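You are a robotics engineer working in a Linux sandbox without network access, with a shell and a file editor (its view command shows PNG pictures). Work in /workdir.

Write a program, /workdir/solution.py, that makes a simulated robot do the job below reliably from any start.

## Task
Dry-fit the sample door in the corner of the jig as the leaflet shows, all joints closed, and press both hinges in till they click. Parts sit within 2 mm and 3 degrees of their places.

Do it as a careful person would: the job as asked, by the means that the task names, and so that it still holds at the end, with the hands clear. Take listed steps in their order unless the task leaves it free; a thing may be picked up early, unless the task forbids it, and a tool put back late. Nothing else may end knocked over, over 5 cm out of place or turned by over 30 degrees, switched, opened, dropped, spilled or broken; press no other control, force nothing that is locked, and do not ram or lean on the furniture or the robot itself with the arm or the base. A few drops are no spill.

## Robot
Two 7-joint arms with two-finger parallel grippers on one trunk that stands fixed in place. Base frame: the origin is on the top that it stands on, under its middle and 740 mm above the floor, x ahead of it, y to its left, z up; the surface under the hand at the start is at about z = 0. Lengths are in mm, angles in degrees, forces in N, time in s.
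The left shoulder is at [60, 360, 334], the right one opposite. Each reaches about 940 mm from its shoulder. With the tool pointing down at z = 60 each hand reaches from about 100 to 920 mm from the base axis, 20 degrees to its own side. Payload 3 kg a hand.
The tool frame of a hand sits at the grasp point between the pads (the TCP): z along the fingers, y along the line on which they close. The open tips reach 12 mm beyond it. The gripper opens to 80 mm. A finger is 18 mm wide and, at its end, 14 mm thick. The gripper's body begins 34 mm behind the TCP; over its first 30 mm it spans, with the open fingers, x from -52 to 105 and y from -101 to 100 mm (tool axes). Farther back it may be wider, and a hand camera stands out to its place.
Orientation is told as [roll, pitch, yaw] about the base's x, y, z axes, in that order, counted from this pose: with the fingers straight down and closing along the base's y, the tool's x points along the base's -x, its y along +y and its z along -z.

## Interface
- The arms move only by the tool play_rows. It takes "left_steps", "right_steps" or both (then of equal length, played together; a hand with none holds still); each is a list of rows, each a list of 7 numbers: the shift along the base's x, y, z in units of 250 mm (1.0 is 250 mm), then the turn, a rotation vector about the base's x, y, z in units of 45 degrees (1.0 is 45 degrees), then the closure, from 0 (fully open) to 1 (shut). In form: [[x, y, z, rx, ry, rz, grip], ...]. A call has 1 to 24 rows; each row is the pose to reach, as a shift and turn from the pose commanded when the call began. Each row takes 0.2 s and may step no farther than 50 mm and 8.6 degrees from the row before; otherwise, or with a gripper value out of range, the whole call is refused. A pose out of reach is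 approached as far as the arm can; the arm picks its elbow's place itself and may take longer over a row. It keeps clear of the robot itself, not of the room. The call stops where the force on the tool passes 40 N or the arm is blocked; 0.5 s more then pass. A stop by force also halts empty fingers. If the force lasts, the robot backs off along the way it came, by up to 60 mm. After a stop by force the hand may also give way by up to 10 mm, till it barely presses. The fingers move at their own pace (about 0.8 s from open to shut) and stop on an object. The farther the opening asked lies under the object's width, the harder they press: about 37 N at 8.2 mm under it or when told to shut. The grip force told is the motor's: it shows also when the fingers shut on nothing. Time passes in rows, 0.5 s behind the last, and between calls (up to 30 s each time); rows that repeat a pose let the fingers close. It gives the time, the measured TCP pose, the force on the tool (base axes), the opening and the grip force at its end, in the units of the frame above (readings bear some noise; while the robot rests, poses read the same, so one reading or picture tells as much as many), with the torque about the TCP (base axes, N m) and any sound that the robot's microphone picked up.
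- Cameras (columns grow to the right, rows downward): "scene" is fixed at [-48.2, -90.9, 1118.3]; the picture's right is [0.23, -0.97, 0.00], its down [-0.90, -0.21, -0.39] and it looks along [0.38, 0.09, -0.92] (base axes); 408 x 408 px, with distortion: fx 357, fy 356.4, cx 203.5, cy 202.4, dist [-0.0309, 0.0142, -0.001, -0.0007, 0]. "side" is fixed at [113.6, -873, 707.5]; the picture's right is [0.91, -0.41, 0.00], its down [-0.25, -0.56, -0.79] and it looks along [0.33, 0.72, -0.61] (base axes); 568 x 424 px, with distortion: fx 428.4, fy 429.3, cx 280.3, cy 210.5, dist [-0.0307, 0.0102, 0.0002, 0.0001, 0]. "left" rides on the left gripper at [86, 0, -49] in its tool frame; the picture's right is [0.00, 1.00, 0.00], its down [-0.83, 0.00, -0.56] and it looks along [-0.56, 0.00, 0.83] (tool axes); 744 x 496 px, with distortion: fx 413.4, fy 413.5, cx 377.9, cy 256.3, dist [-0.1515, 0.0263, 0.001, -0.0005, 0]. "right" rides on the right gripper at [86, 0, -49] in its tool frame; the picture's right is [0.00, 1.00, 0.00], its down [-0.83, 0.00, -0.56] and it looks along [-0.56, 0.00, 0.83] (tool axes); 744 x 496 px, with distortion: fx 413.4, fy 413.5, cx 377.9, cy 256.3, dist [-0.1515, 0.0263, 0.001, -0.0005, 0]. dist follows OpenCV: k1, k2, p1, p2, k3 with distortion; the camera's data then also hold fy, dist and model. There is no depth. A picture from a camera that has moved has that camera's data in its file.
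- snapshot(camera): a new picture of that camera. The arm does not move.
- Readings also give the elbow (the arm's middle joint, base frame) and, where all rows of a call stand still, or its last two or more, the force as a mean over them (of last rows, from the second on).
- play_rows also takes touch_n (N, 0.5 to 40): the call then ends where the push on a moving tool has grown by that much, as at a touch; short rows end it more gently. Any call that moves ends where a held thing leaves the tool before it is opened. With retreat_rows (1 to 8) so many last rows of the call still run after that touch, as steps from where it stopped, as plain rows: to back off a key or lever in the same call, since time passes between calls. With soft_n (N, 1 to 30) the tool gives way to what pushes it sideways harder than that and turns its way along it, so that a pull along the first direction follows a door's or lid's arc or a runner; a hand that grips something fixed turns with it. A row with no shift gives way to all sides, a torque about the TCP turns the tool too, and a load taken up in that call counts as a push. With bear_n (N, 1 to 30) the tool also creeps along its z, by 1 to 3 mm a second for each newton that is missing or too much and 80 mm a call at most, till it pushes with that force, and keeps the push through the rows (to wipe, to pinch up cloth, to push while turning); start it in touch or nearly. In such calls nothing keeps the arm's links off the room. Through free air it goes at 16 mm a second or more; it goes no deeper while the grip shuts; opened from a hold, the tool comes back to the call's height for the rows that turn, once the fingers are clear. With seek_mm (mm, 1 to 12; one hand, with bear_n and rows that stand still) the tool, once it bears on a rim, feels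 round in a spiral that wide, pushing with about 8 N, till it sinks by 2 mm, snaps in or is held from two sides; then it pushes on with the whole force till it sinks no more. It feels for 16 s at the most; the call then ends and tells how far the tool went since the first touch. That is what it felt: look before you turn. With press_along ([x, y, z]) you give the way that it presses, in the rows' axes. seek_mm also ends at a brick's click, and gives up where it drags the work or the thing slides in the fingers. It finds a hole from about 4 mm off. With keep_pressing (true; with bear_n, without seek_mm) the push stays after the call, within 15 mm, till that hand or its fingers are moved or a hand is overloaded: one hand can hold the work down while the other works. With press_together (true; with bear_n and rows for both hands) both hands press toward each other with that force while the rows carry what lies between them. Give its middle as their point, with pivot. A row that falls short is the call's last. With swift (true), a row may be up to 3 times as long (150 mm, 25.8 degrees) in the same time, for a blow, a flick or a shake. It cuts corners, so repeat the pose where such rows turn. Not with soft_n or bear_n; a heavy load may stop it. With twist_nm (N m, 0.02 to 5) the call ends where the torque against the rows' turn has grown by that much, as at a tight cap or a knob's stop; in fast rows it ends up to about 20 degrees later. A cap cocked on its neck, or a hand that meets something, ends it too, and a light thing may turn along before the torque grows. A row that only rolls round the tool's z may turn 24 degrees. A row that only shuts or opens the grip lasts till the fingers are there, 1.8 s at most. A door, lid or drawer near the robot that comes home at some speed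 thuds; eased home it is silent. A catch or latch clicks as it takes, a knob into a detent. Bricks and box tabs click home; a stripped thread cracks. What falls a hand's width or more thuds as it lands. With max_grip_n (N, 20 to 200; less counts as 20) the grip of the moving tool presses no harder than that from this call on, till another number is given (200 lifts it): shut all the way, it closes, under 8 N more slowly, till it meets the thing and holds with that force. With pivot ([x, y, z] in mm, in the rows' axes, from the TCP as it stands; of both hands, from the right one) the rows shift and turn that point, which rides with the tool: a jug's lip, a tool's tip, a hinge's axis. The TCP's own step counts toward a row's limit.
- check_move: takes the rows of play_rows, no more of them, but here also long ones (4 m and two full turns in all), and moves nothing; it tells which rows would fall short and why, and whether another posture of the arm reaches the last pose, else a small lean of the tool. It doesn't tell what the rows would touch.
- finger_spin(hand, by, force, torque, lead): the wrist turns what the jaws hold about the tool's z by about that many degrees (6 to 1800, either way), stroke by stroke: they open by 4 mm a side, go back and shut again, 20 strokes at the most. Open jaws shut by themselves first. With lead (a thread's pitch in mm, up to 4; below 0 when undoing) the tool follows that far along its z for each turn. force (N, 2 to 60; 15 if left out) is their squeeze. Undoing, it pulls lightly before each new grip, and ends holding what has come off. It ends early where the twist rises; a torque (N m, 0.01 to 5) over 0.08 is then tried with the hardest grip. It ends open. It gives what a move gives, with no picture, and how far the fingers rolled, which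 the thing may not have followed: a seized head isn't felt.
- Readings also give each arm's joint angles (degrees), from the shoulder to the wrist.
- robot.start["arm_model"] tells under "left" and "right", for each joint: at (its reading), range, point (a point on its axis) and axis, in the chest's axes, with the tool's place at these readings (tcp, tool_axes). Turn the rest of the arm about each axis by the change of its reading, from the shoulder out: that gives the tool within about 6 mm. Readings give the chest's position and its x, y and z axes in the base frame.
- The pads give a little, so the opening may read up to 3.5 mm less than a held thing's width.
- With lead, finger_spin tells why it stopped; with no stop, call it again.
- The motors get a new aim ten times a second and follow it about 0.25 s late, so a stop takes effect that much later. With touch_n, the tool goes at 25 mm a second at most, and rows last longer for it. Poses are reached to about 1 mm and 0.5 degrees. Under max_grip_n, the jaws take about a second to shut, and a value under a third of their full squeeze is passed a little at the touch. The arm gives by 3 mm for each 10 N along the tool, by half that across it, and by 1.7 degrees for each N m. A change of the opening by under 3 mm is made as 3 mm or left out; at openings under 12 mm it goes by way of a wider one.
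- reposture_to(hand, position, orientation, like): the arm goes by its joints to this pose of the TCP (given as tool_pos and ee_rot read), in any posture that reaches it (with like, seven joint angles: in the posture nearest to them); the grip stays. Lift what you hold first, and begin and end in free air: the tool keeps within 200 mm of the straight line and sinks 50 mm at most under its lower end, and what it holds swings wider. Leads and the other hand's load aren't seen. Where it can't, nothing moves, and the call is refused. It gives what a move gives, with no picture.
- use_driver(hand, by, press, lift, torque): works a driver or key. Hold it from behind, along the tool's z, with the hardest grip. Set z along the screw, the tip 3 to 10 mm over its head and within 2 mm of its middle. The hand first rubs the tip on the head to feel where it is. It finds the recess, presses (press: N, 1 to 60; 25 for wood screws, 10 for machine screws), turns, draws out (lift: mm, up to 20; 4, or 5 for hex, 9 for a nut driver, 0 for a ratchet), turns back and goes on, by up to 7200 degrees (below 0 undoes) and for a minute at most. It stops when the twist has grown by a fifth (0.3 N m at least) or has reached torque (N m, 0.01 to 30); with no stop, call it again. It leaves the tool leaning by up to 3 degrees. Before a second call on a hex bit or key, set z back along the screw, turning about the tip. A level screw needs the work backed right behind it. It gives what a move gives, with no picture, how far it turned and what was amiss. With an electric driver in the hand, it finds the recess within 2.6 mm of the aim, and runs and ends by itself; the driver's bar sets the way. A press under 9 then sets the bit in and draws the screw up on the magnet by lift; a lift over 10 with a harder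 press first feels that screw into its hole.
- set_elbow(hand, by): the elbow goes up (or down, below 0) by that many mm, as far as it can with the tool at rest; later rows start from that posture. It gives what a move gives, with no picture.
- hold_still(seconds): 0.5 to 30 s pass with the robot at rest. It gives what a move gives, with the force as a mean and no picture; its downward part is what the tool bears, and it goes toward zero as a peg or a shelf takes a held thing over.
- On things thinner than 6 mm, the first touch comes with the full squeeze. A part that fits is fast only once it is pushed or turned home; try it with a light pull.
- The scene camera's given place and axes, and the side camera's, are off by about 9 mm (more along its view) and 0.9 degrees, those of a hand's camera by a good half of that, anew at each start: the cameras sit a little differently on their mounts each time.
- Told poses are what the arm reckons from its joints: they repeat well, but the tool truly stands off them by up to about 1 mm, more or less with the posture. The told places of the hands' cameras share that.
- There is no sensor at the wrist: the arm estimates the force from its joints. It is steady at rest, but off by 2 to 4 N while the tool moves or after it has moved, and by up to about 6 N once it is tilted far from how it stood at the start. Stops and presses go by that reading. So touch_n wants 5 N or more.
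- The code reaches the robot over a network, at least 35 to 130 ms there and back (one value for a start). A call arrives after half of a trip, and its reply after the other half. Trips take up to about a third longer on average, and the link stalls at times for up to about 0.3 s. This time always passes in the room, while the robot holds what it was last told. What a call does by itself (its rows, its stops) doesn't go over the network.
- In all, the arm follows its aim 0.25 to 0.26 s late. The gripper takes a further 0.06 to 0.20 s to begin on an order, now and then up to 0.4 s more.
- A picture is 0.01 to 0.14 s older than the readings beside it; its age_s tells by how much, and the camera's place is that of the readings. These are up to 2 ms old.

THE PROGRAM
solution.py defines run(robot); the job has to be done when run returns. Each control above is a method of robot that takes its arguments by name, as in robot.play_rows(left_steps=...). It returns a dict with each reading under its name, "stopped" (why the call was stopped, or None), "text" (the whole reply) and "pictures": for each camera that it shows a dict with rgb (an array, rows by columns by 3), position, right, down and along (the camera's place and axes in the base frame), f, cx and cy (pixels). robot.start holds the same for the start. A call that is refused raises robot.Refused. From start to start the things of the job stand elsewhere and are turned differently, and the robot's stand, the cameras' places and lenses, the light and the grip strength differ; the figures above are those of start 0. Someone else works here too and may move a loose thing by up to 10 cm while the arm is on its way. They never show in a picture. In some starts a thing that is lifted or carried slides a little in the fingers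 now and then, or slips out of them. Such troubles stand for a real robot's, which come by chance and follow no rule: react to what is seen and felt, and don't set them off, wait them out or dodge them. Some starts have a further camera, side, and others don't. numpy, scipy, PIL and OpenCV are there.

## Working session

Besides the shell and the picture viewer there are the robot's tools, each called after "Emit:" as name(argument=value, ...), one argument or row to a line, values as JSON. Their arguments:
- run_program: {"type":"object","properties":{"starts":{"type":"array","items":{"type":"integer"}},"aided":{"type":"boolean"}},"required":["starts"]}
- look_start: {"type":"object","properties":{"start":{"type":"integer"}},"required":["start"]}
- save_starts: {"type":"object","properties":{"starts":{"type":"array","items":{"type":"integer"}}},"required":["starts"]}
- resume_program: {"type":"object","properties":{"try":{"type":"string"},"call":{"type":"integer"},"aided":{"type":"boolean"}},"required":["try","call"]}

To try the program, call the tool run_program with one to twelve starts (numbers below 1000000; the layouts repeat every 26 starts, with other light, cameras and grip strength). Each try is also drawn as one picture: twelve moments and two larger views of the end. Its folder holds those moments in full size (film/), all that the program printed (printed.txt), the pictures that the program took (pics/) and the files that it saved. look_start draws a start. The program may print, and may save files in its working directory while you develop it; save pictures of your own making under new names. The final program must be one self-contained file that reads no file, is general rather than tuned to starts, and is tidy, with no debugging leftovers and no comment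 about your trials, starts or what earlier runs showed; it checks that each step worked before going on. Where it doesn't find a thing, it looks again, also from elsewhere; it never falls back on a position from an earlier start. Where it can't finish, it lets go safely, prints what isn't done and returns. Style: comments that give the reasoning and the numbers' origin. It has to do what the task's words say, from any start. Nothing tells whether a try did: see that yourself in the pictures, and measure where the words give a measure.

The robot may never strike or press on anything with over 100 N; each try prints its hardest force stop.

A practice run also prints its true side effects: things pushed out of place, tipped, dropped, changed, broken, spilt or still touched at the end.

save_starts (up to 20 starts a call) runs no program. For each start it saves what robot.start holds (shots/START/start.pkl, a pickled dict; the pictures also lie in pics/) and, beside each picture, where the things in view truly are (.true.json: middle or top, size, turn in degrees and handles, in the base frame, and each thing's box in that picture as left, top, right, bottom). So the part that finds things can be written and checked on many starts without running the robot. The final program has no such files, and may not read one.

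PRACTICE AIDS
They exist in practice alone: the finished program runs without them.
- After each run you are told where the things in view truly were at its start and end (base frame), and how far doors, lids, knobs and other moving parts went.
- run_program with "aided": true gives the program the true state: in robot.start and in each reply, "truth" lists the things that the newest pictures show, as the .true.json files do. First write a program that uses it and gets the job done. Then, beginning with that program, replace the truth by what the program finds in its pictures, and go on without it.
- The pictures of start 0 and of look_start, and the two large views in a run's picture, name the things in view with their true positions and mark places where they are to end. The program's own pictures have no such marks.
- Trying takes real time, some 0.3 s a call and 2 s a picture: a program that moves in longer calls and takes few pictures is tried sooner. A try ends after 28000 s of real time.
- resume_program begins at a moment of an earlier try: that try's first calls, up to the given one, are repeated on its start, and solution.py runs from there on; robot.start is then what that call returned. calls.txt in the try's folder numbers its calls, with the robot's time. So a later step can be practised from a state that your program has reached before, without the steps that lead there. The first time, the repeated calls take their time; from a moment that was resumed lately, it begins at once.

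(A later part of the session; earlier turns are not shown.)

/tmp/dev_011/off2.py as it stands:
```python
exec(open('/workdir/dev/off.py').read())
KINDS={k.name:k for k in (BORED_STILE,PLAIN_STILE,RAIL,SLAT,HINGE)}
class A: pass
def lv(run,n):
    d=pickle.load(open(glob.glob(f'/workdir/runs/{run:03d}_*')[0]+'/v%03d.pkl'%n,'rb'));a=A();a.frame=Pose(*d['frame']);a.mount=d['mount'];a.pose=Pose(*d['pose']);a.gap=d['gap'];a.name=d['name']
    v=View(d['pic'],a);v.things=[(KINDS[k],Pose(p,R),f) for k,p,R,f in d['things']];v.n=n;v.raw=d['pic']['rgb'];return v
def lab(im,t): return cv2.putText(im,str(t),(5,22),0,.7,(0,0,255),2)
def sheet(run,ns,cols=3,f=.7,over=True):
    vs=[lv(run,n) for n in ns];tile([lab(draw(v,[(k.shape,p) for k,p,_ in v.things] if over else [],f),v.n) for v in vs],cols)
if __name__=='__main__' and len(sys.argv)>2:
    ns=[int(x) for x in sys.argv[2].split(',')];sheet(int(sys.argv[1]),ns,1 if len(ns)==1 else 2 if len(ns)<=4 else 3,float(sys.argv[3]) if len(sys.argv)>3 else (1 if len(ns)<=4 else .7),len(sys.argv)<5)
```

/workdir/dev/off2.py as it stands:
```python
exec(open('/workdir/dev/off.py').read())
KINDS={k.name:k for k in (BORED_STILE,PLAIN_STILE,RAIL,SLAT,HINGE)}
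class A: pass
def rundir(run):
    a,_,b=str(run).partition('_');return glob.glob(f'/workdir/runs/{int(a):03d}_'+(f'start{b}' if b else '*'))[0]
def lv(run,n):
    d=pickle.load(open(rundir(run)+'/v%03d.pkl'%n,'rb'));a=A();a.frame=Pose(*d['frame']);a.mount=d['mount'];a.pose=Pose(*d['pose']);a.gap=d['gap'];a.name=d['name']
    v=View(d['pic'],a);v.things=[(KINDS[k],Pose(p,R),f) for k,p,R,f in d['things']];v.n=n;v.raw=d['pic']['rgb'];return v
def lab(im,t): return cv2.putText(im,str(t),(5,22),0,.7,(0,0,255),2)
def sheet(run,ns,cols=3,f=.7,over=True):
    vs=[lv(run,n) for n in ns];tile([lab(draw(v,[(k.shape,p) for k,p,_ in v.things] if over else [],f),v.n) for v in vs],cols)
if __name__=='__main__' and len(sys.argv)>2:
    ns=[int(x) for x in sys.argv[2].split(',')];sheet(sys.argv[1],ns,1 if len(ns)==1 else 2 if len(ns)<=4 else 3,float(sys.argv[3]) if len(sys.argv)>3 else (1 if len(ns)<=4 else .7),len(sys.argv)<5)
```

View /workdir/runs/022_start112/film.png

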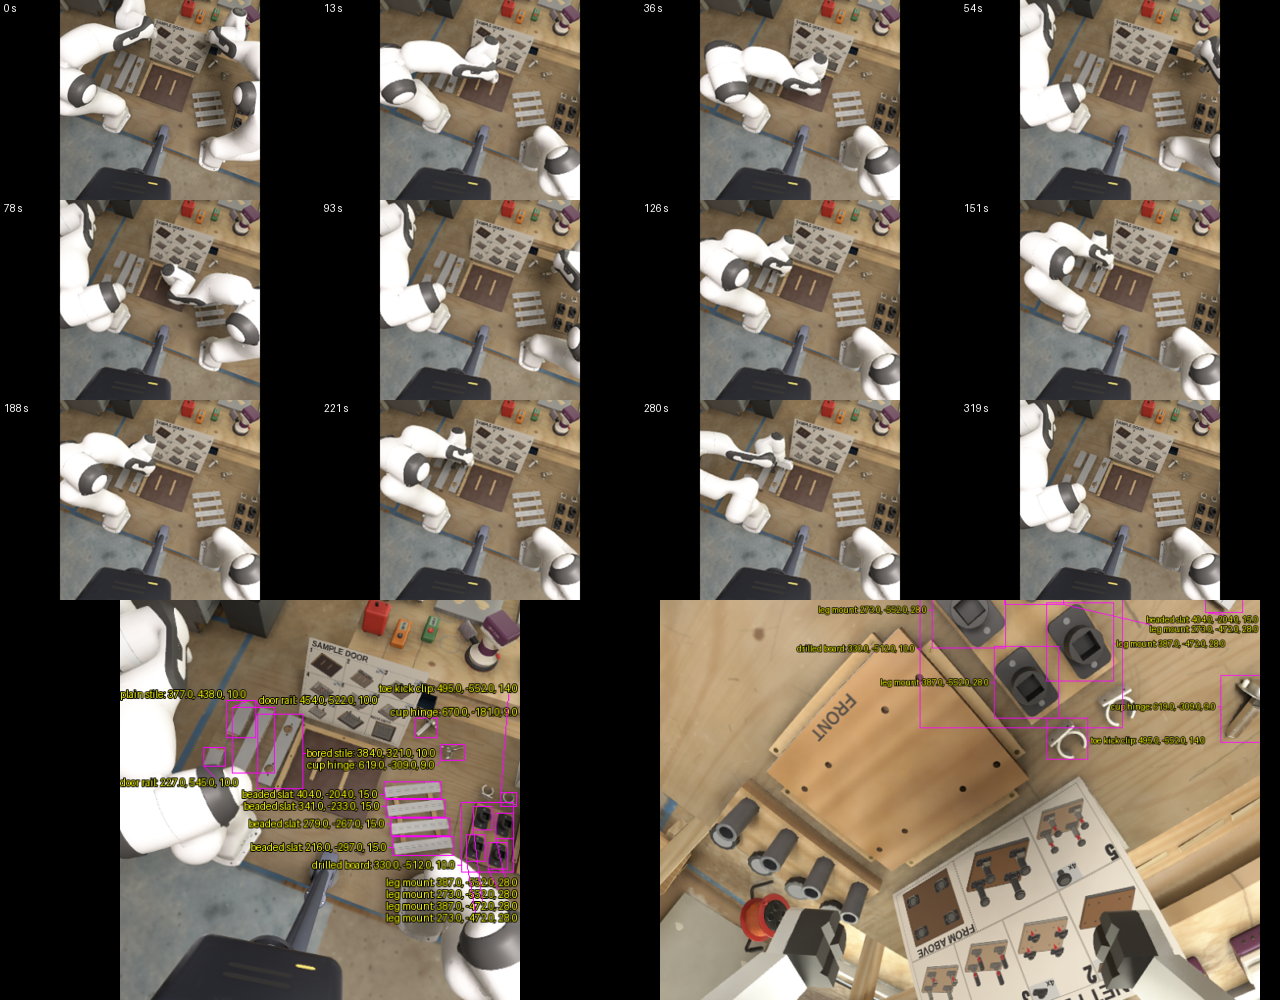

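```bash
cd /workdir; cut -c1-190 runs/022_start114/log.txt | sed -n 44,104p
```

```text
 > lay
t439 slat 3 offset [23.13, -0.09, 0.0] yaw 0.23  t0.0
 > push 0 [0. 0.]
t458 slat 3 offset [-0.44, -0.24, 0.0] yaw -0.04  t0.0
t460 REVIEW (-0.2 0.7 0.1) (0.2 0.6 -0.0) (0.0 1.0 -0.1) (-0.0 -0.3 -0.0) (-0.2 0.1 -0.0)
t462 slat 4 offset [123.14, 300.94, -6.6] yaw -24.27  t0.0
 > lay
  best measure [50] [315.4 451.8  18. ] y65.5 t0.0 moved [ 3.2 -1.5  0. ] s0.94 w0.40 k1.01
  fit measure [50] [315.1 451.2  18.6] y65.5 t0.1 moved [-0.2 -0.6  0.6] s0.94 w0.40 k1.16 
  TROUBLE the slat is not where it was
t486 slat 4 offset [125.34, 299.02, -6.6] yaw -24.47  t0.0
t488 REVIEW (-0.3 0.4 -0.0) (-0.1 0.3 -0.1) (0.0 0.9 -0.0) (-0.0 -0.3 -0.1) (-0.5 0.2 -0.1)
t491 slat 4 offset [125.3, 299.11, -6.6] yaw -24.45  t0.0
 > lay
  best measure [55] [208.7 151.7  24.6] y-89.5 t0.0 moved [ 0.1 -0.3  0. ] s0.92 w0.29 k0.92
t527 slat 4 offset [19.86, 0.38, -2.66] yaw 0.43  t0.7
 > lay
  best measure [56] [208.8 155.7  21.9] y-89.8 t0.7 moved [-0.1  2.9  0. ] s0.72 w0.60 k1.89
  best measure [57] [207.7 151.1  24.6] y-90.1 t0.0 moved [ 0.  -3.3  0. ] s0.91 w0.00 k0.89
t561 slat 4 offset [18.95, 0.0, -2.37] yaw -0.20  t0.8
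 > push 0 [0. 0.]
t580 slat 4 offset [0.46, 0.34, 0.0] yaw 0.03  t0.0
  fit review [59] [148.9 152.4  24.6] y90.0 t0.0 moved [0. 0. 0.] s0.00 w0.00 k63.25 
 > search
  best measure [61] [149.2 166.4  24.6] y90.3 t0.0 moved [-0.4 -0.6  0. ] s0.70 w1.00 k1.01
  fit measure [61] [149.3 167.   23.8] y90.3 t0.3 moved [ 0.1  0.7 -0.8] s0.70 w1.00 k9.16 
 > take_out
  TROUBLE no arm reaches there
  fit review [62] [148.9 152.4  24.6] y90.0 t0.0 moved [0. 0. 0.] s0.00 w0.00 k63.25 
 > search
  best measure [64] [149.1 169.   24.6] y90.0 t0.0 moved [0. 0. 0.] s0.00 w0.00 k63.25
  fit measure [64] [149.1 169.   24.6] y90.0 t0.0 moved [ 0. -0.  0.] s0.00 w0.00 k63.25 
  best measure [63, 64] [149.1 169.   24.6] y90.0 t0.0 moved [ 0. -0.  0.] s0.50 w0.50 k63.25
  fit measure [63, 64] [149.1 169.   24.6] y90.0 t0.0 moved [0. 0. 0.] s0.50 w0.50 k63.25 
  best measure [69] [-148.9  331.8    6. ] y16.0 t0.0 moved [-4.4 -5.8  0. ] s0.12 w0.04 k1.64
  fit measure [69] [-147.6  330.7   13.9] y17.7 t0.3 moved [ 1.3 -1.1  7.9] s0.12 w0.06 k3.48 
  best measure [68, 69] [-149.9  335.9    6. ] y17.1 t0.0 moved [-5.3 -1.6  0. ] s0.33 w0.18 k1.72
  fit measure [68, 69] [-148.9  336.6    8.2] y16.6 t3.2 moved [1.  0.7 2.2] s0.33 w0.15 k2.54 
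  TROUBLE a slat is nowhere to be seen
  fit review [71] [148.9 152.4  24.6] y90.0 t0.0 moved [0. 0. 0.] s0.00 w0.00 k63.25 
 > search
  best measure [73] [-69.2 178.7   6. ] y89.4 t0.0 moved [0.4 4.4 0. ] s0.49 w0.00 k1.67
  fit measure [73] [-69.1 179.1   4.6] y89.4 t0.3 moved [ 0.1  0.4 -1.4] s0.49 w0.00 k5.49 
  best measure [72, 73] [-69.3 175.7   6. ] y89.4 t0.0 moved [0.4 1.3 0. ] s0.55 w0.10 k2.05
  fit measure [72, 73] [-68.1 173.9  14.7] y89.4 t21.0 moved [ 1.2 -1.8  8.7] s0.59 w0.10 k1.83 
  best measure [75] [-74.4 269.9   6. ] y-14.2 t0.0 moved [-13.   -1.4   0. ] s0.20 w0.05 k2.22
  fit measure [75] [-74.1 269.1   6. ] y-15.0 t0.3 moved [ 0.3 -0.8 -0. ] s0.22 w0.05 k13.67 
  best measure [74, 75] [-61.6 269.    6. ] y-12.4 t0.0 moved [-0.2 -2.3  0. ] s0.29 w0.24 k3.25
  fit measure [74, 75] [-57.9 268.3   9.7] y-12.4 t4.3 moved [ 3.7 -0.7  3.7] s0.32 w0.21 k10.97 
  best measure [78] [85.7 -1.  30.6] y-0.1 t0.0 moved [3.2 4.  0. ] s0.87 w1.00 k0.71
 > take_out
  TROUBLE no arm reaches there
  fit review [79] [148.9 152.4  24.6] y90.0 t0.0 moved [0. 0. 0.] s0.00 w0.00 k63.25 
 > search
  best measure [81] [147.  169.7  18. ] y90.4 t0.0 moved [-4.2 -1.2  0. ] s0.70 w0.00 k0.77
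 > take_out
  TROUBLE no arm reaches there
  fit review [82] [109.3 152.4  24.6] y90.1 t0.0 moved [0.5 0.  0. ] s0.78 w0.00 k63.25 
  fit review [82] [148.9 152.4  24.6] y90.0 t0.0 moved [0. 0. 0.] s0.00 w0.00 k63.25 
 > search
 > take_out
```

```bash
cd /workdir; for s in 115 120 121 124; do echo == $s; grep -n -B4 "fingers met" runs/022_start$s/log.txt | grep -v "TROUBLE\|^--\| > " | cut -c1-150; done
```

```text
== 115
55-t477 REVIEW (0.1 -0.1 0.1) (0.7 -0.3 -0.0) (0.0 -1.2 0.2) (0.0 -0.5 0.1) (0.4 -0.0 -0.1)
56-t483 slat 4 offset [99.42, 338.45, -6.6] yaw -8.16  t0.0
58-  move l t506 aim [279.4 413.   24.4] d [ 0.  -0.6  0. ] F [1.8 0.5 2. ] gap 47.9 J [49, 34, 20, 126, -28, 24, -186] stopped in row 3 (left hand): 
61-t522 REVIEW (-0.3 0.4 -0.1) (-0.1 0.2 0.0) (0.0 -0.3 0.1) (-0.0 0.4 0.1) (0.2 0.7 -0.1)
62-t525 slat 4 offset [101.73, 338.31, -6.6] yaw -8.16  t0.0
64-  move l t546 aim [279.1 413.3  24.3] d [0.5 0.6 0. ] F [ 0.7  0.4 -0.9] gap 47.9 J [51, 34, 19, 126, -27, 24, -186] stopped in row 3 (left hand): 
== 120
46-t432 REVIEW (0.0 0.0 0.0) (0.2 -0.2 0.0) (0.0 -0.5 0.1) (-0.0 -0.6 -0.0) (-0.7 -0.7 -0.0)
47-t438 slat 4 offset [117.92, 300.64, -6.6] yaw -8.48  t0.0
49-  move l t461 aim [296.2 375.2  24.2] d [ 0.2  0.3 -0. ] F [-0.3 -0.5  2. ] gap 48.0 J [49, 30, 20, 134, -29, 20, -184] stopped in row 3 (left hand
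== 121
16-t162 bored stile offset [3.84, 13.0, 0.0] yaw 0.04  t0.0
18-  move l t170 aim [ 32.6 166.2  43.8] d [ 0.2 -0.1  0. ] F [ 0.3 -1.   0.1] gap 64.5 J [31, 24, 2, 138, -2, 18, -55] stopped in row 2 (left hand): 
53-t469 REVIEW (0.3 0.2 0.0) (0.2 0.1 0.1) (0.0 -0.2 0.1) (-0.0 -0.1 -0.2) (-0.6 0.2 -0.3)
54-t475 slat 4 offset [120.41, 339.45, -6.6] yaw 5.48  t0.0
56-  move l t496 aim [317.4 413.8  23.9] d [ 1.1 -0.8 -0. ] F [ 1.3 -0.5  1.3] gap 47.7 J [49, 34, 19, 131, -54, 8, -148] stopped in row 3 (left hand)
72-t607 slat 4 offset [20.34, 9.83, -4.13] yaw 0.17 t10.1
74-  best measure [63] [210.  161.6  20.5] y90.1 t10.1 moved [ 0.6 -0.6  0. ] s0.65 w0.25 k1.31
75-  move r t624 aim [210.3 178.4  30.1] d [-0.2  0.4  0. ] F [-1.4  1.2  0.9] gap 42.8 J [71, 27, -9, 138, -22, 12, -5] stopped in row 3 (right hand)
81-t638 slat 4 offset [19.91, 10.11, -3.69] yaw 0.16 t10.2
83-  best measure [67] [209.4 162.4  20.9] y90.1 t10.2 moved [ 0.4 -0.1  0. ] s0.74 w0.45 k1.39
84-  move r t654 aim [209.8 163.2  30.2] d [ 0.3 -0.2  0. ] F [-0.1  2.   2.4] gap 42.8 J [70, 28, -8, 135, -23, 14, -4] stopped in row 3 (right hand)
89-t664 slat 4 offset [19.18, 9.89, -4.18] yaw 0.48 t10.3
91-  best measure [71] [209.5 162.1  20.4] y90.1 t10.3 moved [ 1.3 -0.2  0. ] s0.70 w0.34 k1.35
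92-  move r t681 aim [209.9 163.2  30.4] d [-0.1  0.1  0. ] F [0.1 1.7 1. ] gap 42.8 J [65, 28, -3, 134, -30, 15, 1] stopped in row 3 (right hand): th
105-t725 slat 4 offset [20.94, 9.32, -4.16] yaw -0.03 t10.1
107-  best measure [78] [210.6 161.   20.4] y89.9 t10.1 moved [ 0.6 -0.7  0. ] s0.66 w0.26 k1.28
108-  move r t741 aim [211.2 161.1  30.2] d [0.2 0.1 0. ] F [-1.3  2.1  2.7] gap 41.9 J [72, 28, -9, 135, -20, 13, -6] stopped in row 3 (right hand): 
112-t753 slat 4 offset [20.4, 9.18, -4.16] yaw 0.04 t10.1
114-  best measure [82] [210.1 160.7  20.4] y90.0 t10.1 moved [ 0.7 -0.9  0. ] s0.64 w0.22 k1.37
115-  move r t768 aim [210.7 175.7  30.4] d [ 0.4 -0.1  0. ] F [-1.4  2.4  1. ] gap 41.9 J [71, 27, -9, 137, -22, 12, -5] stopped in row 3 (right hand
119-t775 slat 4 offset [20.32, 8.59, -4.16] yaw 0.25 t10.1
121-  best measure [86] [209.9 160.9  20.4] y90.1 t10.1 moved [ 0.6 -0.1  0. ] s0.64 w0.21 k1.34
122-  move r t790 aim [210.3 163.3  30.3] d [ 0.9 -0.6  0. ] F [-0.4  2.7  1.6] gap 41.9 J [70, 28, -8, 135, -23, 14, -4] stopped in row 3 (right hand
136-  best measure [93] [210.6 162.1  20.5] y89.9 t10.4 moved [0.5 0.3 0. ] s0.66 w0.27 k1.38
137-  move r t835 aim [211.6 178.   30.3] d [0. 0. 0.] F [-1.1  1.8  2.4] gap 41.9 J [65, 27, -4, 137, -31, 14, 2] stopped in row 3 (right hand): the 
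138-   TEXT stopped in row 3 (right hand): the force on the tool passed its limit at 40 N (the readings are from after the stop); the commanded pose i
== 124
48-t462 REVIEW (-0.6 0.3 -0.1) (-0.1 0.1 -0.1) (-0.0 0.7 0.1) (-0.0 0.0 0.2) (0.0 -0.4 0.2)
49-t464 slat 4 offset [107.4, 322.81, -6.6] yaw 3.55  t0.0
51-  move l t487 aim [301.4 396.8  24.6] d [ 0.3 -0.6  0. ] F [0.4 0.7 2.9] gap 47.8 J [38, 37, 36, 130, -49, 27, -152] stopped in row 3 (left hand): 
```

```bash
cd /workdir; python3 dev/off2.py 22_114 52,55,56,57,58,59 0.62 x; sed -n 16,22p runs/022_start121/log.txt | cut -c1-200; sed -n 56,74p runs/022_start121/log.txt | cut -c1-200
```

```text
t162 bored stile offset [3.84, 13.0, 0.0] yaw 0.04  t0.0
 > slide [0. 0.]
  move l t170 aim [ 32.6 166.2  43.8] d [ 0.2 -0.1  0. ] F [ 0.3 -1.   0.1] gap 64.5 J [31, 24, 2, 138, -2, 18, -55] stopped in row 2 (left hand): the force on the tool changed by as much as w 
  TROUBLE the fingers met something on their way down
  best measure [24] [ 35.8 166.   31. ] y89.9 t0.0 moved [ 3.2 -0.1  0. ] s0.79 w0.00 k3.36
  fit measure [24] [ 36.  166.7  31.6] y90.0 t0.2 moved [0.1 0.7 0.6] s0.79 w0.00 k3.49 
 > search
  move l t496 aim [317.4 413.8  23.9] d [ 1.1 -0.8 -0. ] F [ 1.3 -0.5  1.3] gap 47.7 J [49, 34, 19, 131, -54, 8, -148] stopped in row 3 (left hand): the force on the tool changed by as much as w 
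  TROUBLE the fingers met something on their way down
t508 slat 4 offset [120.61, 339.61, -6.6] yaw 5.50  t0.0
t510 REVIEW (-0.9 0.1 0.0) (-0.3 0.0 0.1) (0.0 0.3 -0.1) (0.0 0.3 -0.1) (-0.9 0.5 -0.3)
t513 slat 4 offset [120.72, 339.72, -6.6] yaw 5.50  t0.0
 > lay
  best measure [58] [208.9 151.   24.6] y-89.5 t0.0 moved [ 0.1 -1.6  0. ] s0.94 w0.00 k1.04
t561 slat 4 offset [20.03, 0.09, -2.66] yaw 0.50  t0.7
 > lay
  best measure [59] [209.4 151.1  21.9] y-89.3 t0.7 moved [ 0.3 -1.4  0. ] s0.69 w0.37 k2.09
  move r t594 aim [208.6 174.7  27.6] d [ 0.8  0.  -0.2] F [-1.9  0.2  0. ] gap 38.8 J [50, 28, 10, 134, -15, 18, -17] stopped in row 7 (right hand): the force on the tool changed by as much as  
  best measure [60] [208.  160.4  24.6] y-89.8 t0.0 moved [-1.3  0.7  0. ] s0.50 w0.00 k1.73
  fit measure [60] [210.  165.7  12.5] y-89.9 t0.5 moved [  2.    5.3 -12.1] s0.90 w0.00 k3.46 
 > search
  best measure [62] [209.  161.7  18. ] y90.3 t0.0 moved [-0.2 -0.6  0. ] s0.60 w0.21 k1.18
  fit measure [62] [209.7 164.8  13.1] y90.2 t0.4 moved [ 0.7  3.2 -4.9] s0.91 w0.00 k3.32 
t607 slat 4 offset [20.34, 9.83, -4.13] yaw 0.17 t10.1
 > lay
  best measure [63] [210.  161.6  20.5] y90.1 t10.1 moved [ 0.6 -0.6  0. ] s0.65 w0.25 k1.31
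```

View /tmp/l.png

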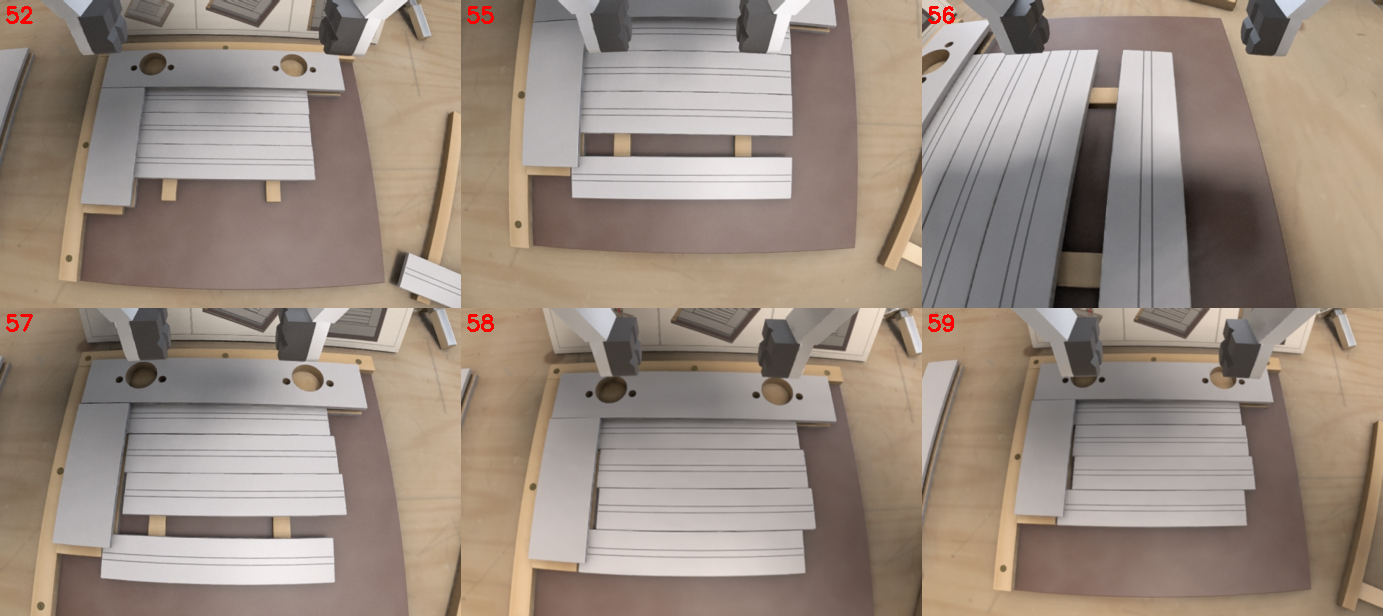

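```bash
cd /workdir; cut -c1-150 runs/022_start124/log.txt | sed -n '60,100p;113,118p;160,290p' | grep -v "TEXT" | sed 's/ J \[.*\] stopped in row/ row/' | cut -c1-125
```

```text
t566 slat 4 offset [-0.28, 1.07, 0.0] yaw 0.28  t0.0
t568 REVIEW (-0.7 0.4 -0.0) (-0.7 0.1 -0.1) (-0.0 0.9 0.0) (-0.0 0.1 0.3) (0.0 -0.3 0.2) (-0.6 1.1 0.4)
 groove rail [ 239.1 -279.1   19. ] y175.1 t0.0 True
t576 second rail offset [110.63, -555.65, -12.0] yaw 175.11  t0.0
 > lay
  glide cost 36.5
  REFUSED l [-12, 20, 62, 152, 114, -29, -56] [-28, -3, 84, 155, 86, -5, -21] own 23 room 164 it found no way there; nothing 
  REFUSED l [-12, 20, 62, 152, 114, -29, -56] [-44, -26, 107, 158, 57, 18, 15] own 17 room 110 it found no way there; nothing
  REFUSED l [-12, 20, 62, 152, 114, -29, -56] [-78, -19, 140, 145, 11, 16, 55] own 33 room 104 it found no way there; nothing
  REFUSED l [-12, 20, 62, 152, 114, -29, -56] [10, 18, 43, 148, 71, -9, -12] own 88 room 105 it found no way there; nothing m
  REFUSED l [-12, 20, 62, 152, 114, -29, -56] [32, 16, 25, 143, 28, 11, 31] own 126 room 118 it found no way there; nothing m
t635 second rail offset [22.47, 25.29, 0.0] yaw -0.59  t0.0
 > slide [0. 0.]
t657 second rail offset [-0.0, -0.48, 0.0] yaw -0.10  t0.0
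t660 REVIEW (-0.7 -0.0 -0.0) (-0.4 0.2 0.0) (0.0 0.0 0.0) (0.0 0.0 0.0) (0.0 0.0 0.0) (-0.6 0.7 0.5) (-0.5 -0.1 -0.0)
  best measure [68] [ 165.  -178.6   19. ] y2.1 t0.0 moved [ 0.  -0.1  0. ] s0.85 w0.85 k63.25
 groove plain stile [ 165.  -178.5   19. ] y-177.9 t0.0 True
t669 plain stile offset [-63.47, -331.01, -12.0] yaw -87.93  t0.0
 > lay
  glide cost 14.4
t710 plain stile offset [28.5, 12.87, 0.0] yaw 0.04  t0.0
 > slide [0. 0.]
  move r t730 aim [226.5 151.3  38.4] d [5.6 0.3 0.2] F [13.7  2.6  1.8] gap 56.4 J [10, 46, 54, 131, -66, 39, 26]  
t739 plain stile offset [3.93, 0.98, 0.0] yaw -1.53  t0.0
 > slide [ 0.  -0.7]
  move r t750 aim [226.5 150.6  38.4] d [ 5.7  0.9 -0.3] F [15.8  2.   3. ] gap 56.4 J [52, 27, 16, 136, -21, 20, -3]  
  fit measure [75] [232.  157.6  31.6] y-90.4 t1.7 moved [0.4 4.5 0.6] s0.81 w0.44 k0.98 
  side not seen -1
 groove plain stile [232.4 153.4  31. ] y-91.5 t0.0 False
t769 plain stile offset [3.92, 0.91, 0.0] yaw -1.52  t0.0
 > slide [ 0.  -1.3]
  move r t782 aim [235.3 151.5  38.4] d [-0.1  0.8 -0.2] F [-0.4  1.1 -1. ] gap 56.4 row 8 (right hand):
  side not seen -1
 groove plain stile [235.2 152.9  31. ] y-90.1 t0.0 False
t806 plain stile offset [6.73, 0.35, 0.0] yaw -0.15  t0.0
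 > slide [ 0.  -1.3]
  move r t819 aim [235.4 151.6  38.4] d [-0.3  1.6 -0.4] F [-0.1  1.8  0.5] gap 56.4 row 8 (right hand):
  side not seen -1
 groove plain stile [235.3 152.9  31. ] y-90.1 t0.0 False
t844 plain stile offset [6.81, 0.45, 0.0] yaw -0.12  t0.0
 > slide [ 0.  -1.3]
  side not seen -1
 groove plain stile [235.4 153.   31. ] y-90.2 t0.0 False
t960 plain stile offset [6.88, 0.51, 0.0] yaw -0.20  t0.0
t965 REVIEW (-0.2 0.7 -0.1) (-0.1 0.6 0.1) (0.0 0.0 0.0) (0.0 0.0 0.0) (0.0 0.0 0.0) (-0.0 1.1 0.0) (3.3 14.8 9.7)
  side not seen -1
 groove plain stile [236.1 152.6  31. ] y-90.3 t0.0 False
 > slide [ 0.  -0.6]
  move r t1238 aim [226.5 150.7  38.4] d [ 6.2  1.9 -0.3] F [15.9  7.2  4.9] gap 56.4 J [51, 27, 17, 136, -22, 20, -182]  
  TROUBLE the plain stile could not be fitted
  fit measure [131] [232.4 158.1  32. ] y-90.4 t2.4 moved [0.8 5.2 1. ] s0.78 w0.32 k1.15 
  side not seen -1
 groove plain stile [232.6 153.4  31. ] y-91.6 t0.0 False
t1266 plain stile offset [4.07, 0.91, 0.0] yaw -1.57  t0.0
  fit review [133] [128.5  29.1  31. ] y179.9 t0.0 moved [-0.   0.6  0. ] s0.79 w0.61 k63.25 
  fit review [133] [131.7 286.6  31. ] y1.6 t0.0 moved [ 3.2 10.1  0. ] s0.19 w0.06 k1.36 
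 > search
  best measure [135] [131.7 293.7  31. ] y11.1 t0.0 moved [-0.5 -0.3  0. ] s0.80 w1.00 k1.33
  fit measure [135] [131.7 293.7  31. ] y11.1 t0.0 moved [-0.  0.  0.] s0.75 w1.00 k63.25 
 > take_out
  best measure [136] [231.8 121.6  31. ] y-91.6 t0.0 moved [ -0.7 -31.8   0. ] s1.00 w1.00 k10.39
  move l t1294 aim [231.7 122.1 107.1] d [0. 0. 0.] F [-0.6  0.1  0.8] gap 28.1 row 6 (left hand): the he
  TROUBLE the left hand was stopped near [232. 122. 107.]: stopped in row 6 (left hand): the held thing left the tool; the co
  move l t1299 aim [231.7 122.1  45.7] d [ 0.1 -0.4  0. ] F [-1.2 -0.7  3.4] gap 0.0 row 23 (left hand): 
  best measure [137] [237.8 150.8  35.7] y-91.6 t0.1 moved [ 6.  29.1  0. ] s0.80 w0.00 k0.91
  best measure [139] [238.5 147.7  30.8] y-89.9 t1.2 moved [ 0.7 -4.1  0. ] s0.84 w0.67 k2.64
  side not seen -1
 groove plain stile [237.8 151.9  30.8] y-91.5 t1.2 False
t1322 plain stile offset [9.31, -0.65, -0.21] yaw -1.47  t1.2
  fit review [140] [134. 279.  31.] y-5.5 t0.0 moved [5.5 2.5 0. ] s0.15 w0.03 k1.27 
 > search
 > take_out
  best measure [143] [237.8 154.9  30.8] y-91.5 t1.2 moved [0.  3.1 0. ] s0.78 w0.56 k43.39
  glide cost 7.3
  TROUBLE the left arm was stopped: stopped (left hand): the held thing left the tool; the commanded pose is now the measured
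  move l t1374 aim [142.3 -75.3  34.1] d [0. 0. 0.] F [ 0.7 -0.7  0.4] gap 0.0 row 5 (left hand): the 
  best measure [144] [132.9 -87.   24.1] y3.2 t0.1 moved [ -9.4 -11.7   0. ] s0.53 w0.00 k0.93
 groove plain stile [135.8 -86.5  19. ] y3.2 t0.1 True
t1383 plain stile offset [-92.73, -238.97, -11.97] yaw 93.23  t0.1
  fit review [146] [132.4 286.8  31. ] y0.6 t0.0 moved [ 3.9 10.3  0. ] s0.17 w0.06 k1.49 
 > search
  best measure [148] [141.1  36.   50. ] y-0.0 t0.0 moved [-0. -8.  0.] s0.31 w0.00 k63.25
  fit measure [148] [130.3  35.9  49.4] y-0.2 t0.5 moved [-10.7  -0.2  -0.6] s0.54 w0.00 k63.25 
  best measure [147, 148] [141.1  44.1  50. ] y0.1 t0.0 moved [0.  0.1 0. ] s0.37 w0.01 k0.70
  fit measure [147, 148] [141.5  41.9  49. ] y-1.2 t3.7 moved [ 0.4 -2.1 -1. ] s0.56 w0.50 k4.95 
  best measure [149] [179.5 190.6  43.6] y91.2 t0.0 moved [-6.5  3.6  0. ] s0.30 w0.00 k0.79
  fit measure [149] [180.2 194.2  35.7] y90.0 t0.3 moved [ 0.6  3.7 -7.9] s0.74 w0.00 k1.27 
  best measure [147, 149] [180.5 188.2  43.6] y90.0 t0.0 moved [-5.4  1.3  0. ] s0.45 w0.00 k0.76
  fit measure [147, 149] [176.8 185.4  58.8] y90.0 t30.0 moved [-3.7 -2.9 15.2] s0.79 w0.04 k1.30 
  best measure [150] [136.1 187.2  43.6] y89.9 t0.0 moved [-5.8 -0.4  0. ] s0.58 w0.00 k1.37
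  fit measure [150] [136.2 185.1  46.2] y90.0 t0.6 moved [ 0.1 -2.1  2.6] s0.73 w0.00 k1.27 
  best measure [147, 150] [141.5 187.6  43.6] y90.0 t0.0 moved [-0.4  0.   0. ] s0.63 w0.00 k0.83
  fit measure [147, 150] [140.  186.7  33.6] y89.9 t17.2 moved [ -1.5  -0.9 -10. ] s0.67 w0.00 k1.64 
  best measure [152] [ 34.6 158.3  50. ] y90.1 t0.0 moved [-2.5 -3.9  0. ] s0.39 w0.00 k0.94
  fit measure [152] [ 35.5 156.1  53.2] y90.1 t0.2 moved [ 0.9 -2.2  3.2] s0.75 w0.07 k2.02 
  best measure [151, 152] [ 36.9 158.1  50. ] y90.0 t0.0 moved [-0.2 -4.2  0. ] s0.41 w0.14 k1.13
  fit measure [151, 152] [ 35.5 158.4  54.6] y89.6 t3.3 moved [-1.5  0.4  4.6] s0.61 w0.21 k2.21 
  best measure [153] [129.9  45.3  50. ] y-0.3 t0.0 moved [-6.3  0.   0. ] s0.20 w0.00 k63.25
  fit measure [153] [129.9  45.3  50. ] y-0.3 t0.0 moved [-0. -0. -0.] s0.20 w0.00 k63.25 
  best measure [151, 153] [136.3  45.3  50. ] y-0.1 t0.0 moved [0. 0. 0.] s0.37 w0.04 k0.55
  fit measure [151, 153] [127.6  47.   55.2] y1.2 t5.6 moved [-8.6  1.7  5.2] s0.52 w0.00 k5.10 
  best measure [154] [ 60.6 -61.4  37.6] y0.4 t0.0 moved [-6.3  7.2  0. ] s0.31 w0.00 k1.08
  fit measure [154] [ 60.8 -61.4  37.5] y0.6 t0.7 moved [ 0.2 -0.  -0.1] s0.31 w0.00 k63.25 
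  best measure [151, 154] [ 66.9 -68.6  37.6] y3.2 t0.0 moved [ 0. -0.  0.] s0.40 w0.00 k0.72
  fit measure [151, 154] [ 71.5 -62.6  45.8] y0.6 t5.2 moved [4.6 6.1 8.2] s0.57 w0.00 k0.90 
  best measure [156] [211.7 -81.9  37.6] y3.4 t0.0 moved [-3.2  5.7  0. ] s0.48 w0.00 k0.55
  fit measure [156] [211.8 -81.9  37.6] y3.3 t0.3 moved [0.1 0.  0. ] s0.48 w0.00 k63.25 
  best measure [155, 156] [214.9 -87.6  37.6] y3.1 t0.0 moved [0. 0. 0.] s0.27 w0.00 k0.61
  fit measure [155, 156] [215.9 -83.2  24.8] y3.2 t2.7 moved [  1.    4.3 -12.8] s0.70 w0.00 k1.36 
  best measure [157] [39.1 71.4 50. ] y90.0 t0.0 moved [1.1 4.  0. ] s0.35 w0.00 k63.25
  fit measure [157] [39.1 71.4 47.7] y89.9 t0.1 moved [ 0.  -0.  -2.3] s0.37 w0.00 k63.25 
  best measure [155, 157] [32.3 67.4 50. ] y90.0 t0.0 moved [-5.7  0.   0. ] s0.52 w0.00 k1.80
  fit measure [155, 157] [27.6 70.8 39.3] y90.3 t10.0 moved [ -4.7   3.4 -10.7] s0.78 w0.00 k2.54 
  OTHER POSTURE l [-14, -2, 11, 134, 15, 72, 13] [5, -2, -8, 134, 14, 72, 14]
  best measure [159] [ 61.1 -97.9  37.6] y3.2 t0.0 moved [4.8 4.2 0. ] s0.12 w0.00 k63.25
  fit measure [159] [ 61.1 -97.9  37.6] y3.2 t0.0 moved [ 0.  0. -0.] s0.12 w0.00 k63.25 
  best measure [158, 159] [  56.3 -102.1   37.6] y3.2 t0.0 moved [-0. -0.  0.] s0.42 w0.00 k0.63
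  fit measure [158, 159] [ 54.7 -89.8  17.2] y3.2 t1.4 moved [ -1.6  12.3 -20.4] s0.86 w0.00 k0.77 
  best measure [160] [192.2 -99.2  37.6] y2.1 t0.0 moved [ 0.1 -4.7  0. ] s0.01 w0.00 k63.25
  fit measure [160] [192.2 -99.2  37.6] y2.1 t0.0 moved [-0.  0. -0.] s0.01 w0.00 k63.25 
  best measure [158, 160] [186.8 -94.9  37.6] y3.3 t0.0 moved [-5.3 -0.3  0. ] s0.39 w0.00 k5.76
  fit measure [158, 160] [191.8 -93.1  38.2] y3.2 t5.7 moved [5.  1.8 0.6] s0.38 w0.00 k8.06 
  best measure [162] [ 16.9 237.3  50. ] y89.9 t0.0 moved [-7.5 -6.   0. ] s0.38 w0.00 k0.87
  fit measure [162] [ 16.9 237.3  50. ] y89.9 t0.0 moved [-0.  0. -0.] s0.38 w0.00 k63.25 
  best measure [161, 162] [ 30.1 243.6  50. ] y91.8 t0.0 moved [5.7 0.4 0. ] s0.29 w0.00 k1.66
  fit measure [161, 162] [ 29.2 232.9  39.5] y91.6 t11.5 moved [ -0.9 -10.7 -10.5] s0.54 w0.00 k1.36 
  best measure [164] [138.1 299.1  31. ] y10.7 t0.0 moved [ 3.  -0.2  0. ] s0.24 w0.00 k63.25
  fit measure [164] [138.1 299.1  31. ] y10.6 t0.0 moved [0. 0. 0.] s0.24 w0.00 k63.25 
  best measure [163, 164] [134.9 299.4  31. ] y11.2 t0.0 moved [-0.2  0.1  0. ] s0.51 w0.50 k5.62
  fit measure [163, 164] [134.9 299.4  31. ] y11.2 t0.0 moved [-0.  0. -0.] s0.50 w0.50 k63.25 
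  best measure [165] [179.9 193.3  43.6] y90.1 t0.0 moved [-2.2 -5.1  0. ] s0.38 w0.00 k0.92
  fit measure [165] [175.6 183.7  59.9] y97.2 t25.4 moved [-4.3 -9.6 16.3] s0.43 w0.00 k2.95 
  best measure [163, 165] [182.1 198.2  43.6] y90.0 t0.0 moved [-0.  -0.2  0. ] s0.45 w0.00 k1.13
  fit measure [163, 165] [183.3 198.8  37. ] y90.6 t8.7 moved [ 1.1  0.5 -6.6] s0.59 w0.14 k1.85 
  TROUBLE a rail is nowhere to be seen
t1459 plain stile offset [-92.56, -238.24, -11.97] yaw 93.34  t0.1
  fit review [167] [137.2 281.2  31. ] y-4.1 t0.0 moved [8.7 4.7 0. ] s0.16 w0.03 k1.33 
 > search
  best measure [169] [130.7 295.7  31. ] y10.7 t0.0 moved [-4.6 -0.1  0. ] s0.05 w0.09 k63.25
  fit measure [169] [130.7 295.7  31. ] y10.7 t0.0 moved [0. 0. 0.] s0.05 w0.09 k63.25 
  best measure [168, 169] [141.2 296.8  31. ] y10.4 t0.0 moved [5.9 1.  0. ] s0.44 w0.43 k1.86
  best measure [170] [136.7  37.3  50. ] y0.1 t0.0 moved [-4.4 -6.1  0. ] s0.48 w0.00 k0.39
  fit measure [170] [137.   37.3  49.9] y-0.1 t0.7 moved [ 0.3 -0.  -0.1] s0.48 w0.00 k63.25 
  best measure [168, 170] [136.7  37.3  50. ] y0.1 t0.0 moved [-4.4 -6.1  0. ] s0.42 w0.00 k0.39
  fit measure [168, 170] [134.1  32.2  39.5] y0.3 t7.5 moved [ -2.5  -5.1 -10.5] s0.81 w0.39 k0.93 
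  best measure [171] [181.8 180.4  43.6] y90.1 t0.0 moved [-4.1 -6.   0. ] s0.49 w0.00 k0.50
  fit measure [171] [181.1 182.7  36.4] y90.0 t0.1 moved [-0.7  2.3 -7.2] s0.81 w0.00 k1.28 
  best measure [168, 171] [185.9 188.3  43.6] y90.0 t0.0 moved [-0.   1.9  0. ] s0.45 w0.00 k1.08
  fit measure [168, 171] [180.  188.8  45.5] y89.9 t16.9 moved [-5.9  0.6  1.9] s0.57 w0.07 k1.68 
  best measure [173] [174.7 180.3  43.6] y90.0 t0.0 moved [ 0.7 -2.3  0. ] s0.44 w0.00 k0.51
  fit measure [173] [175.3 175.9  56.2] y90.0 t0.3 moved [ 0.6 -4.4 12.6] s0.81 w0.00 k0.98 
  best measure [172, 173] [174.6 180.4  43.6] y90.0 t0.0 moved [ 0.6 -2.2  0. ] s0.59 w0.00 k0.48
  fit measure [172, 173] [174.7 181.   42.8] y90.0 t1.7 moved [ 0.1  0.6 -0.8] s0.60 w0.00 k0.85 
  best measure [174] [210.7 -72.7  37.6] y3.3 t0.0 moved [ 4.2 -5.1  0. ] s0.54 w0.00 k0.38
  fit measure [174] [217.6 -81.6  18.9] y3.3 t0.1 moved [  6.9  -8.8 -18.7] s0.86 w0.00 k2.90 
  best measure [172, 174] [206.7 -73.   37.6] y3.4 t0.0 moved [ 0.2 -5.3  0. ] s0.44 w0.00 k0.86
  fit measure [172, 174] [216.7 -83.4  18. ] y5.1 t6.3 moved [ 10.  -10.4 -19.6] s0.81 w0.04 k2.52 
  best measure [175] [ 60.6 -79.9  37.6] y3.4 t0.0 moved [ 1.2 -3.9  0. ] s0.12 w0.00 k63.25
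  fit measure [175] [ 60.6 -79.9  37.6] y3.4 t0.0 moved [ 0. -0. -0.] s0.12 w0.00 k63.25 
  best measure [172, 175] [ 60.2 -75.9  37.6] y3.2 t0.0 moved [0.8 0.  0. ] s0.39 w0.00 k0.62
  fit measure [172, 175] [ 59.2 -81.   32.2] y2.9 t3.3 moved [-1.  -5.1 -5.4] s0.49 w0.00 k4.20 
  best measure [177] [385.5 -87.7  37.6] y-12.3 t0.0 moved [170.9  -0.1   0. ] s0.30 w1.00 k63.25
  fit measure [177] [385.8 -87.7  37.7] y-12.9 t0.0 moved [ 0.2 -0.1  0.1] s0.25 w0.00 k63.25 
  best measure [176, 177] [209.9 -87.6  37.6] y3.2 t0.0 moved [-4.8 -0.1  0. ] s0.32 w0.00 k0.41
  fit measure [176, 177] [216.6 -81.3  16.1] y3.1 t0.7 moved [  6.8   6.3 -21.5] s0.88 w0.00 k1.86 
  best measure [178] [38.8 64.1 50. ] y89.7 t0.0 moved [ 0.4 -2.   0. ] s0.57 w0.00 k0.45
  fit measure [178] [28.1 57.  27.9] y89.9 t6.4 moved [-10.7  -7.2 -22.1] s0.80 w0.50 k9.78 
t1507 REVIEW (-0.4 0.8 0.1) (1.8 1.3 0.0) (0.0 0.7 -0.0) (0.0 0.2 -0.2) (-1.5 0.1 0.0) (2.0 1.4 -0.0)
  best measure [179] [29.4 56.8 27.9] y90.0 t6.4 moved [ 1.3 -0.1  0. ] s0.71 w0.43 k1.08
  fit measure [179] [32.9 56.5 27.5] y90.0 t6.2 moved [ 3.5 -0.3 -0.4] s0.64 w0.00 k63.25 
 > search
 groove rail [135.1 295.6  31. ] y10.6 t0.0 True
t1518 second rail offset [6.61, 19.15, 0.0] yaw 10.60  t0.0
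 > lay
t1548 second rail offset [21.05, 25.24, 0.0] yaw -0.08  t0.0
 > slide [0. 0.]
```

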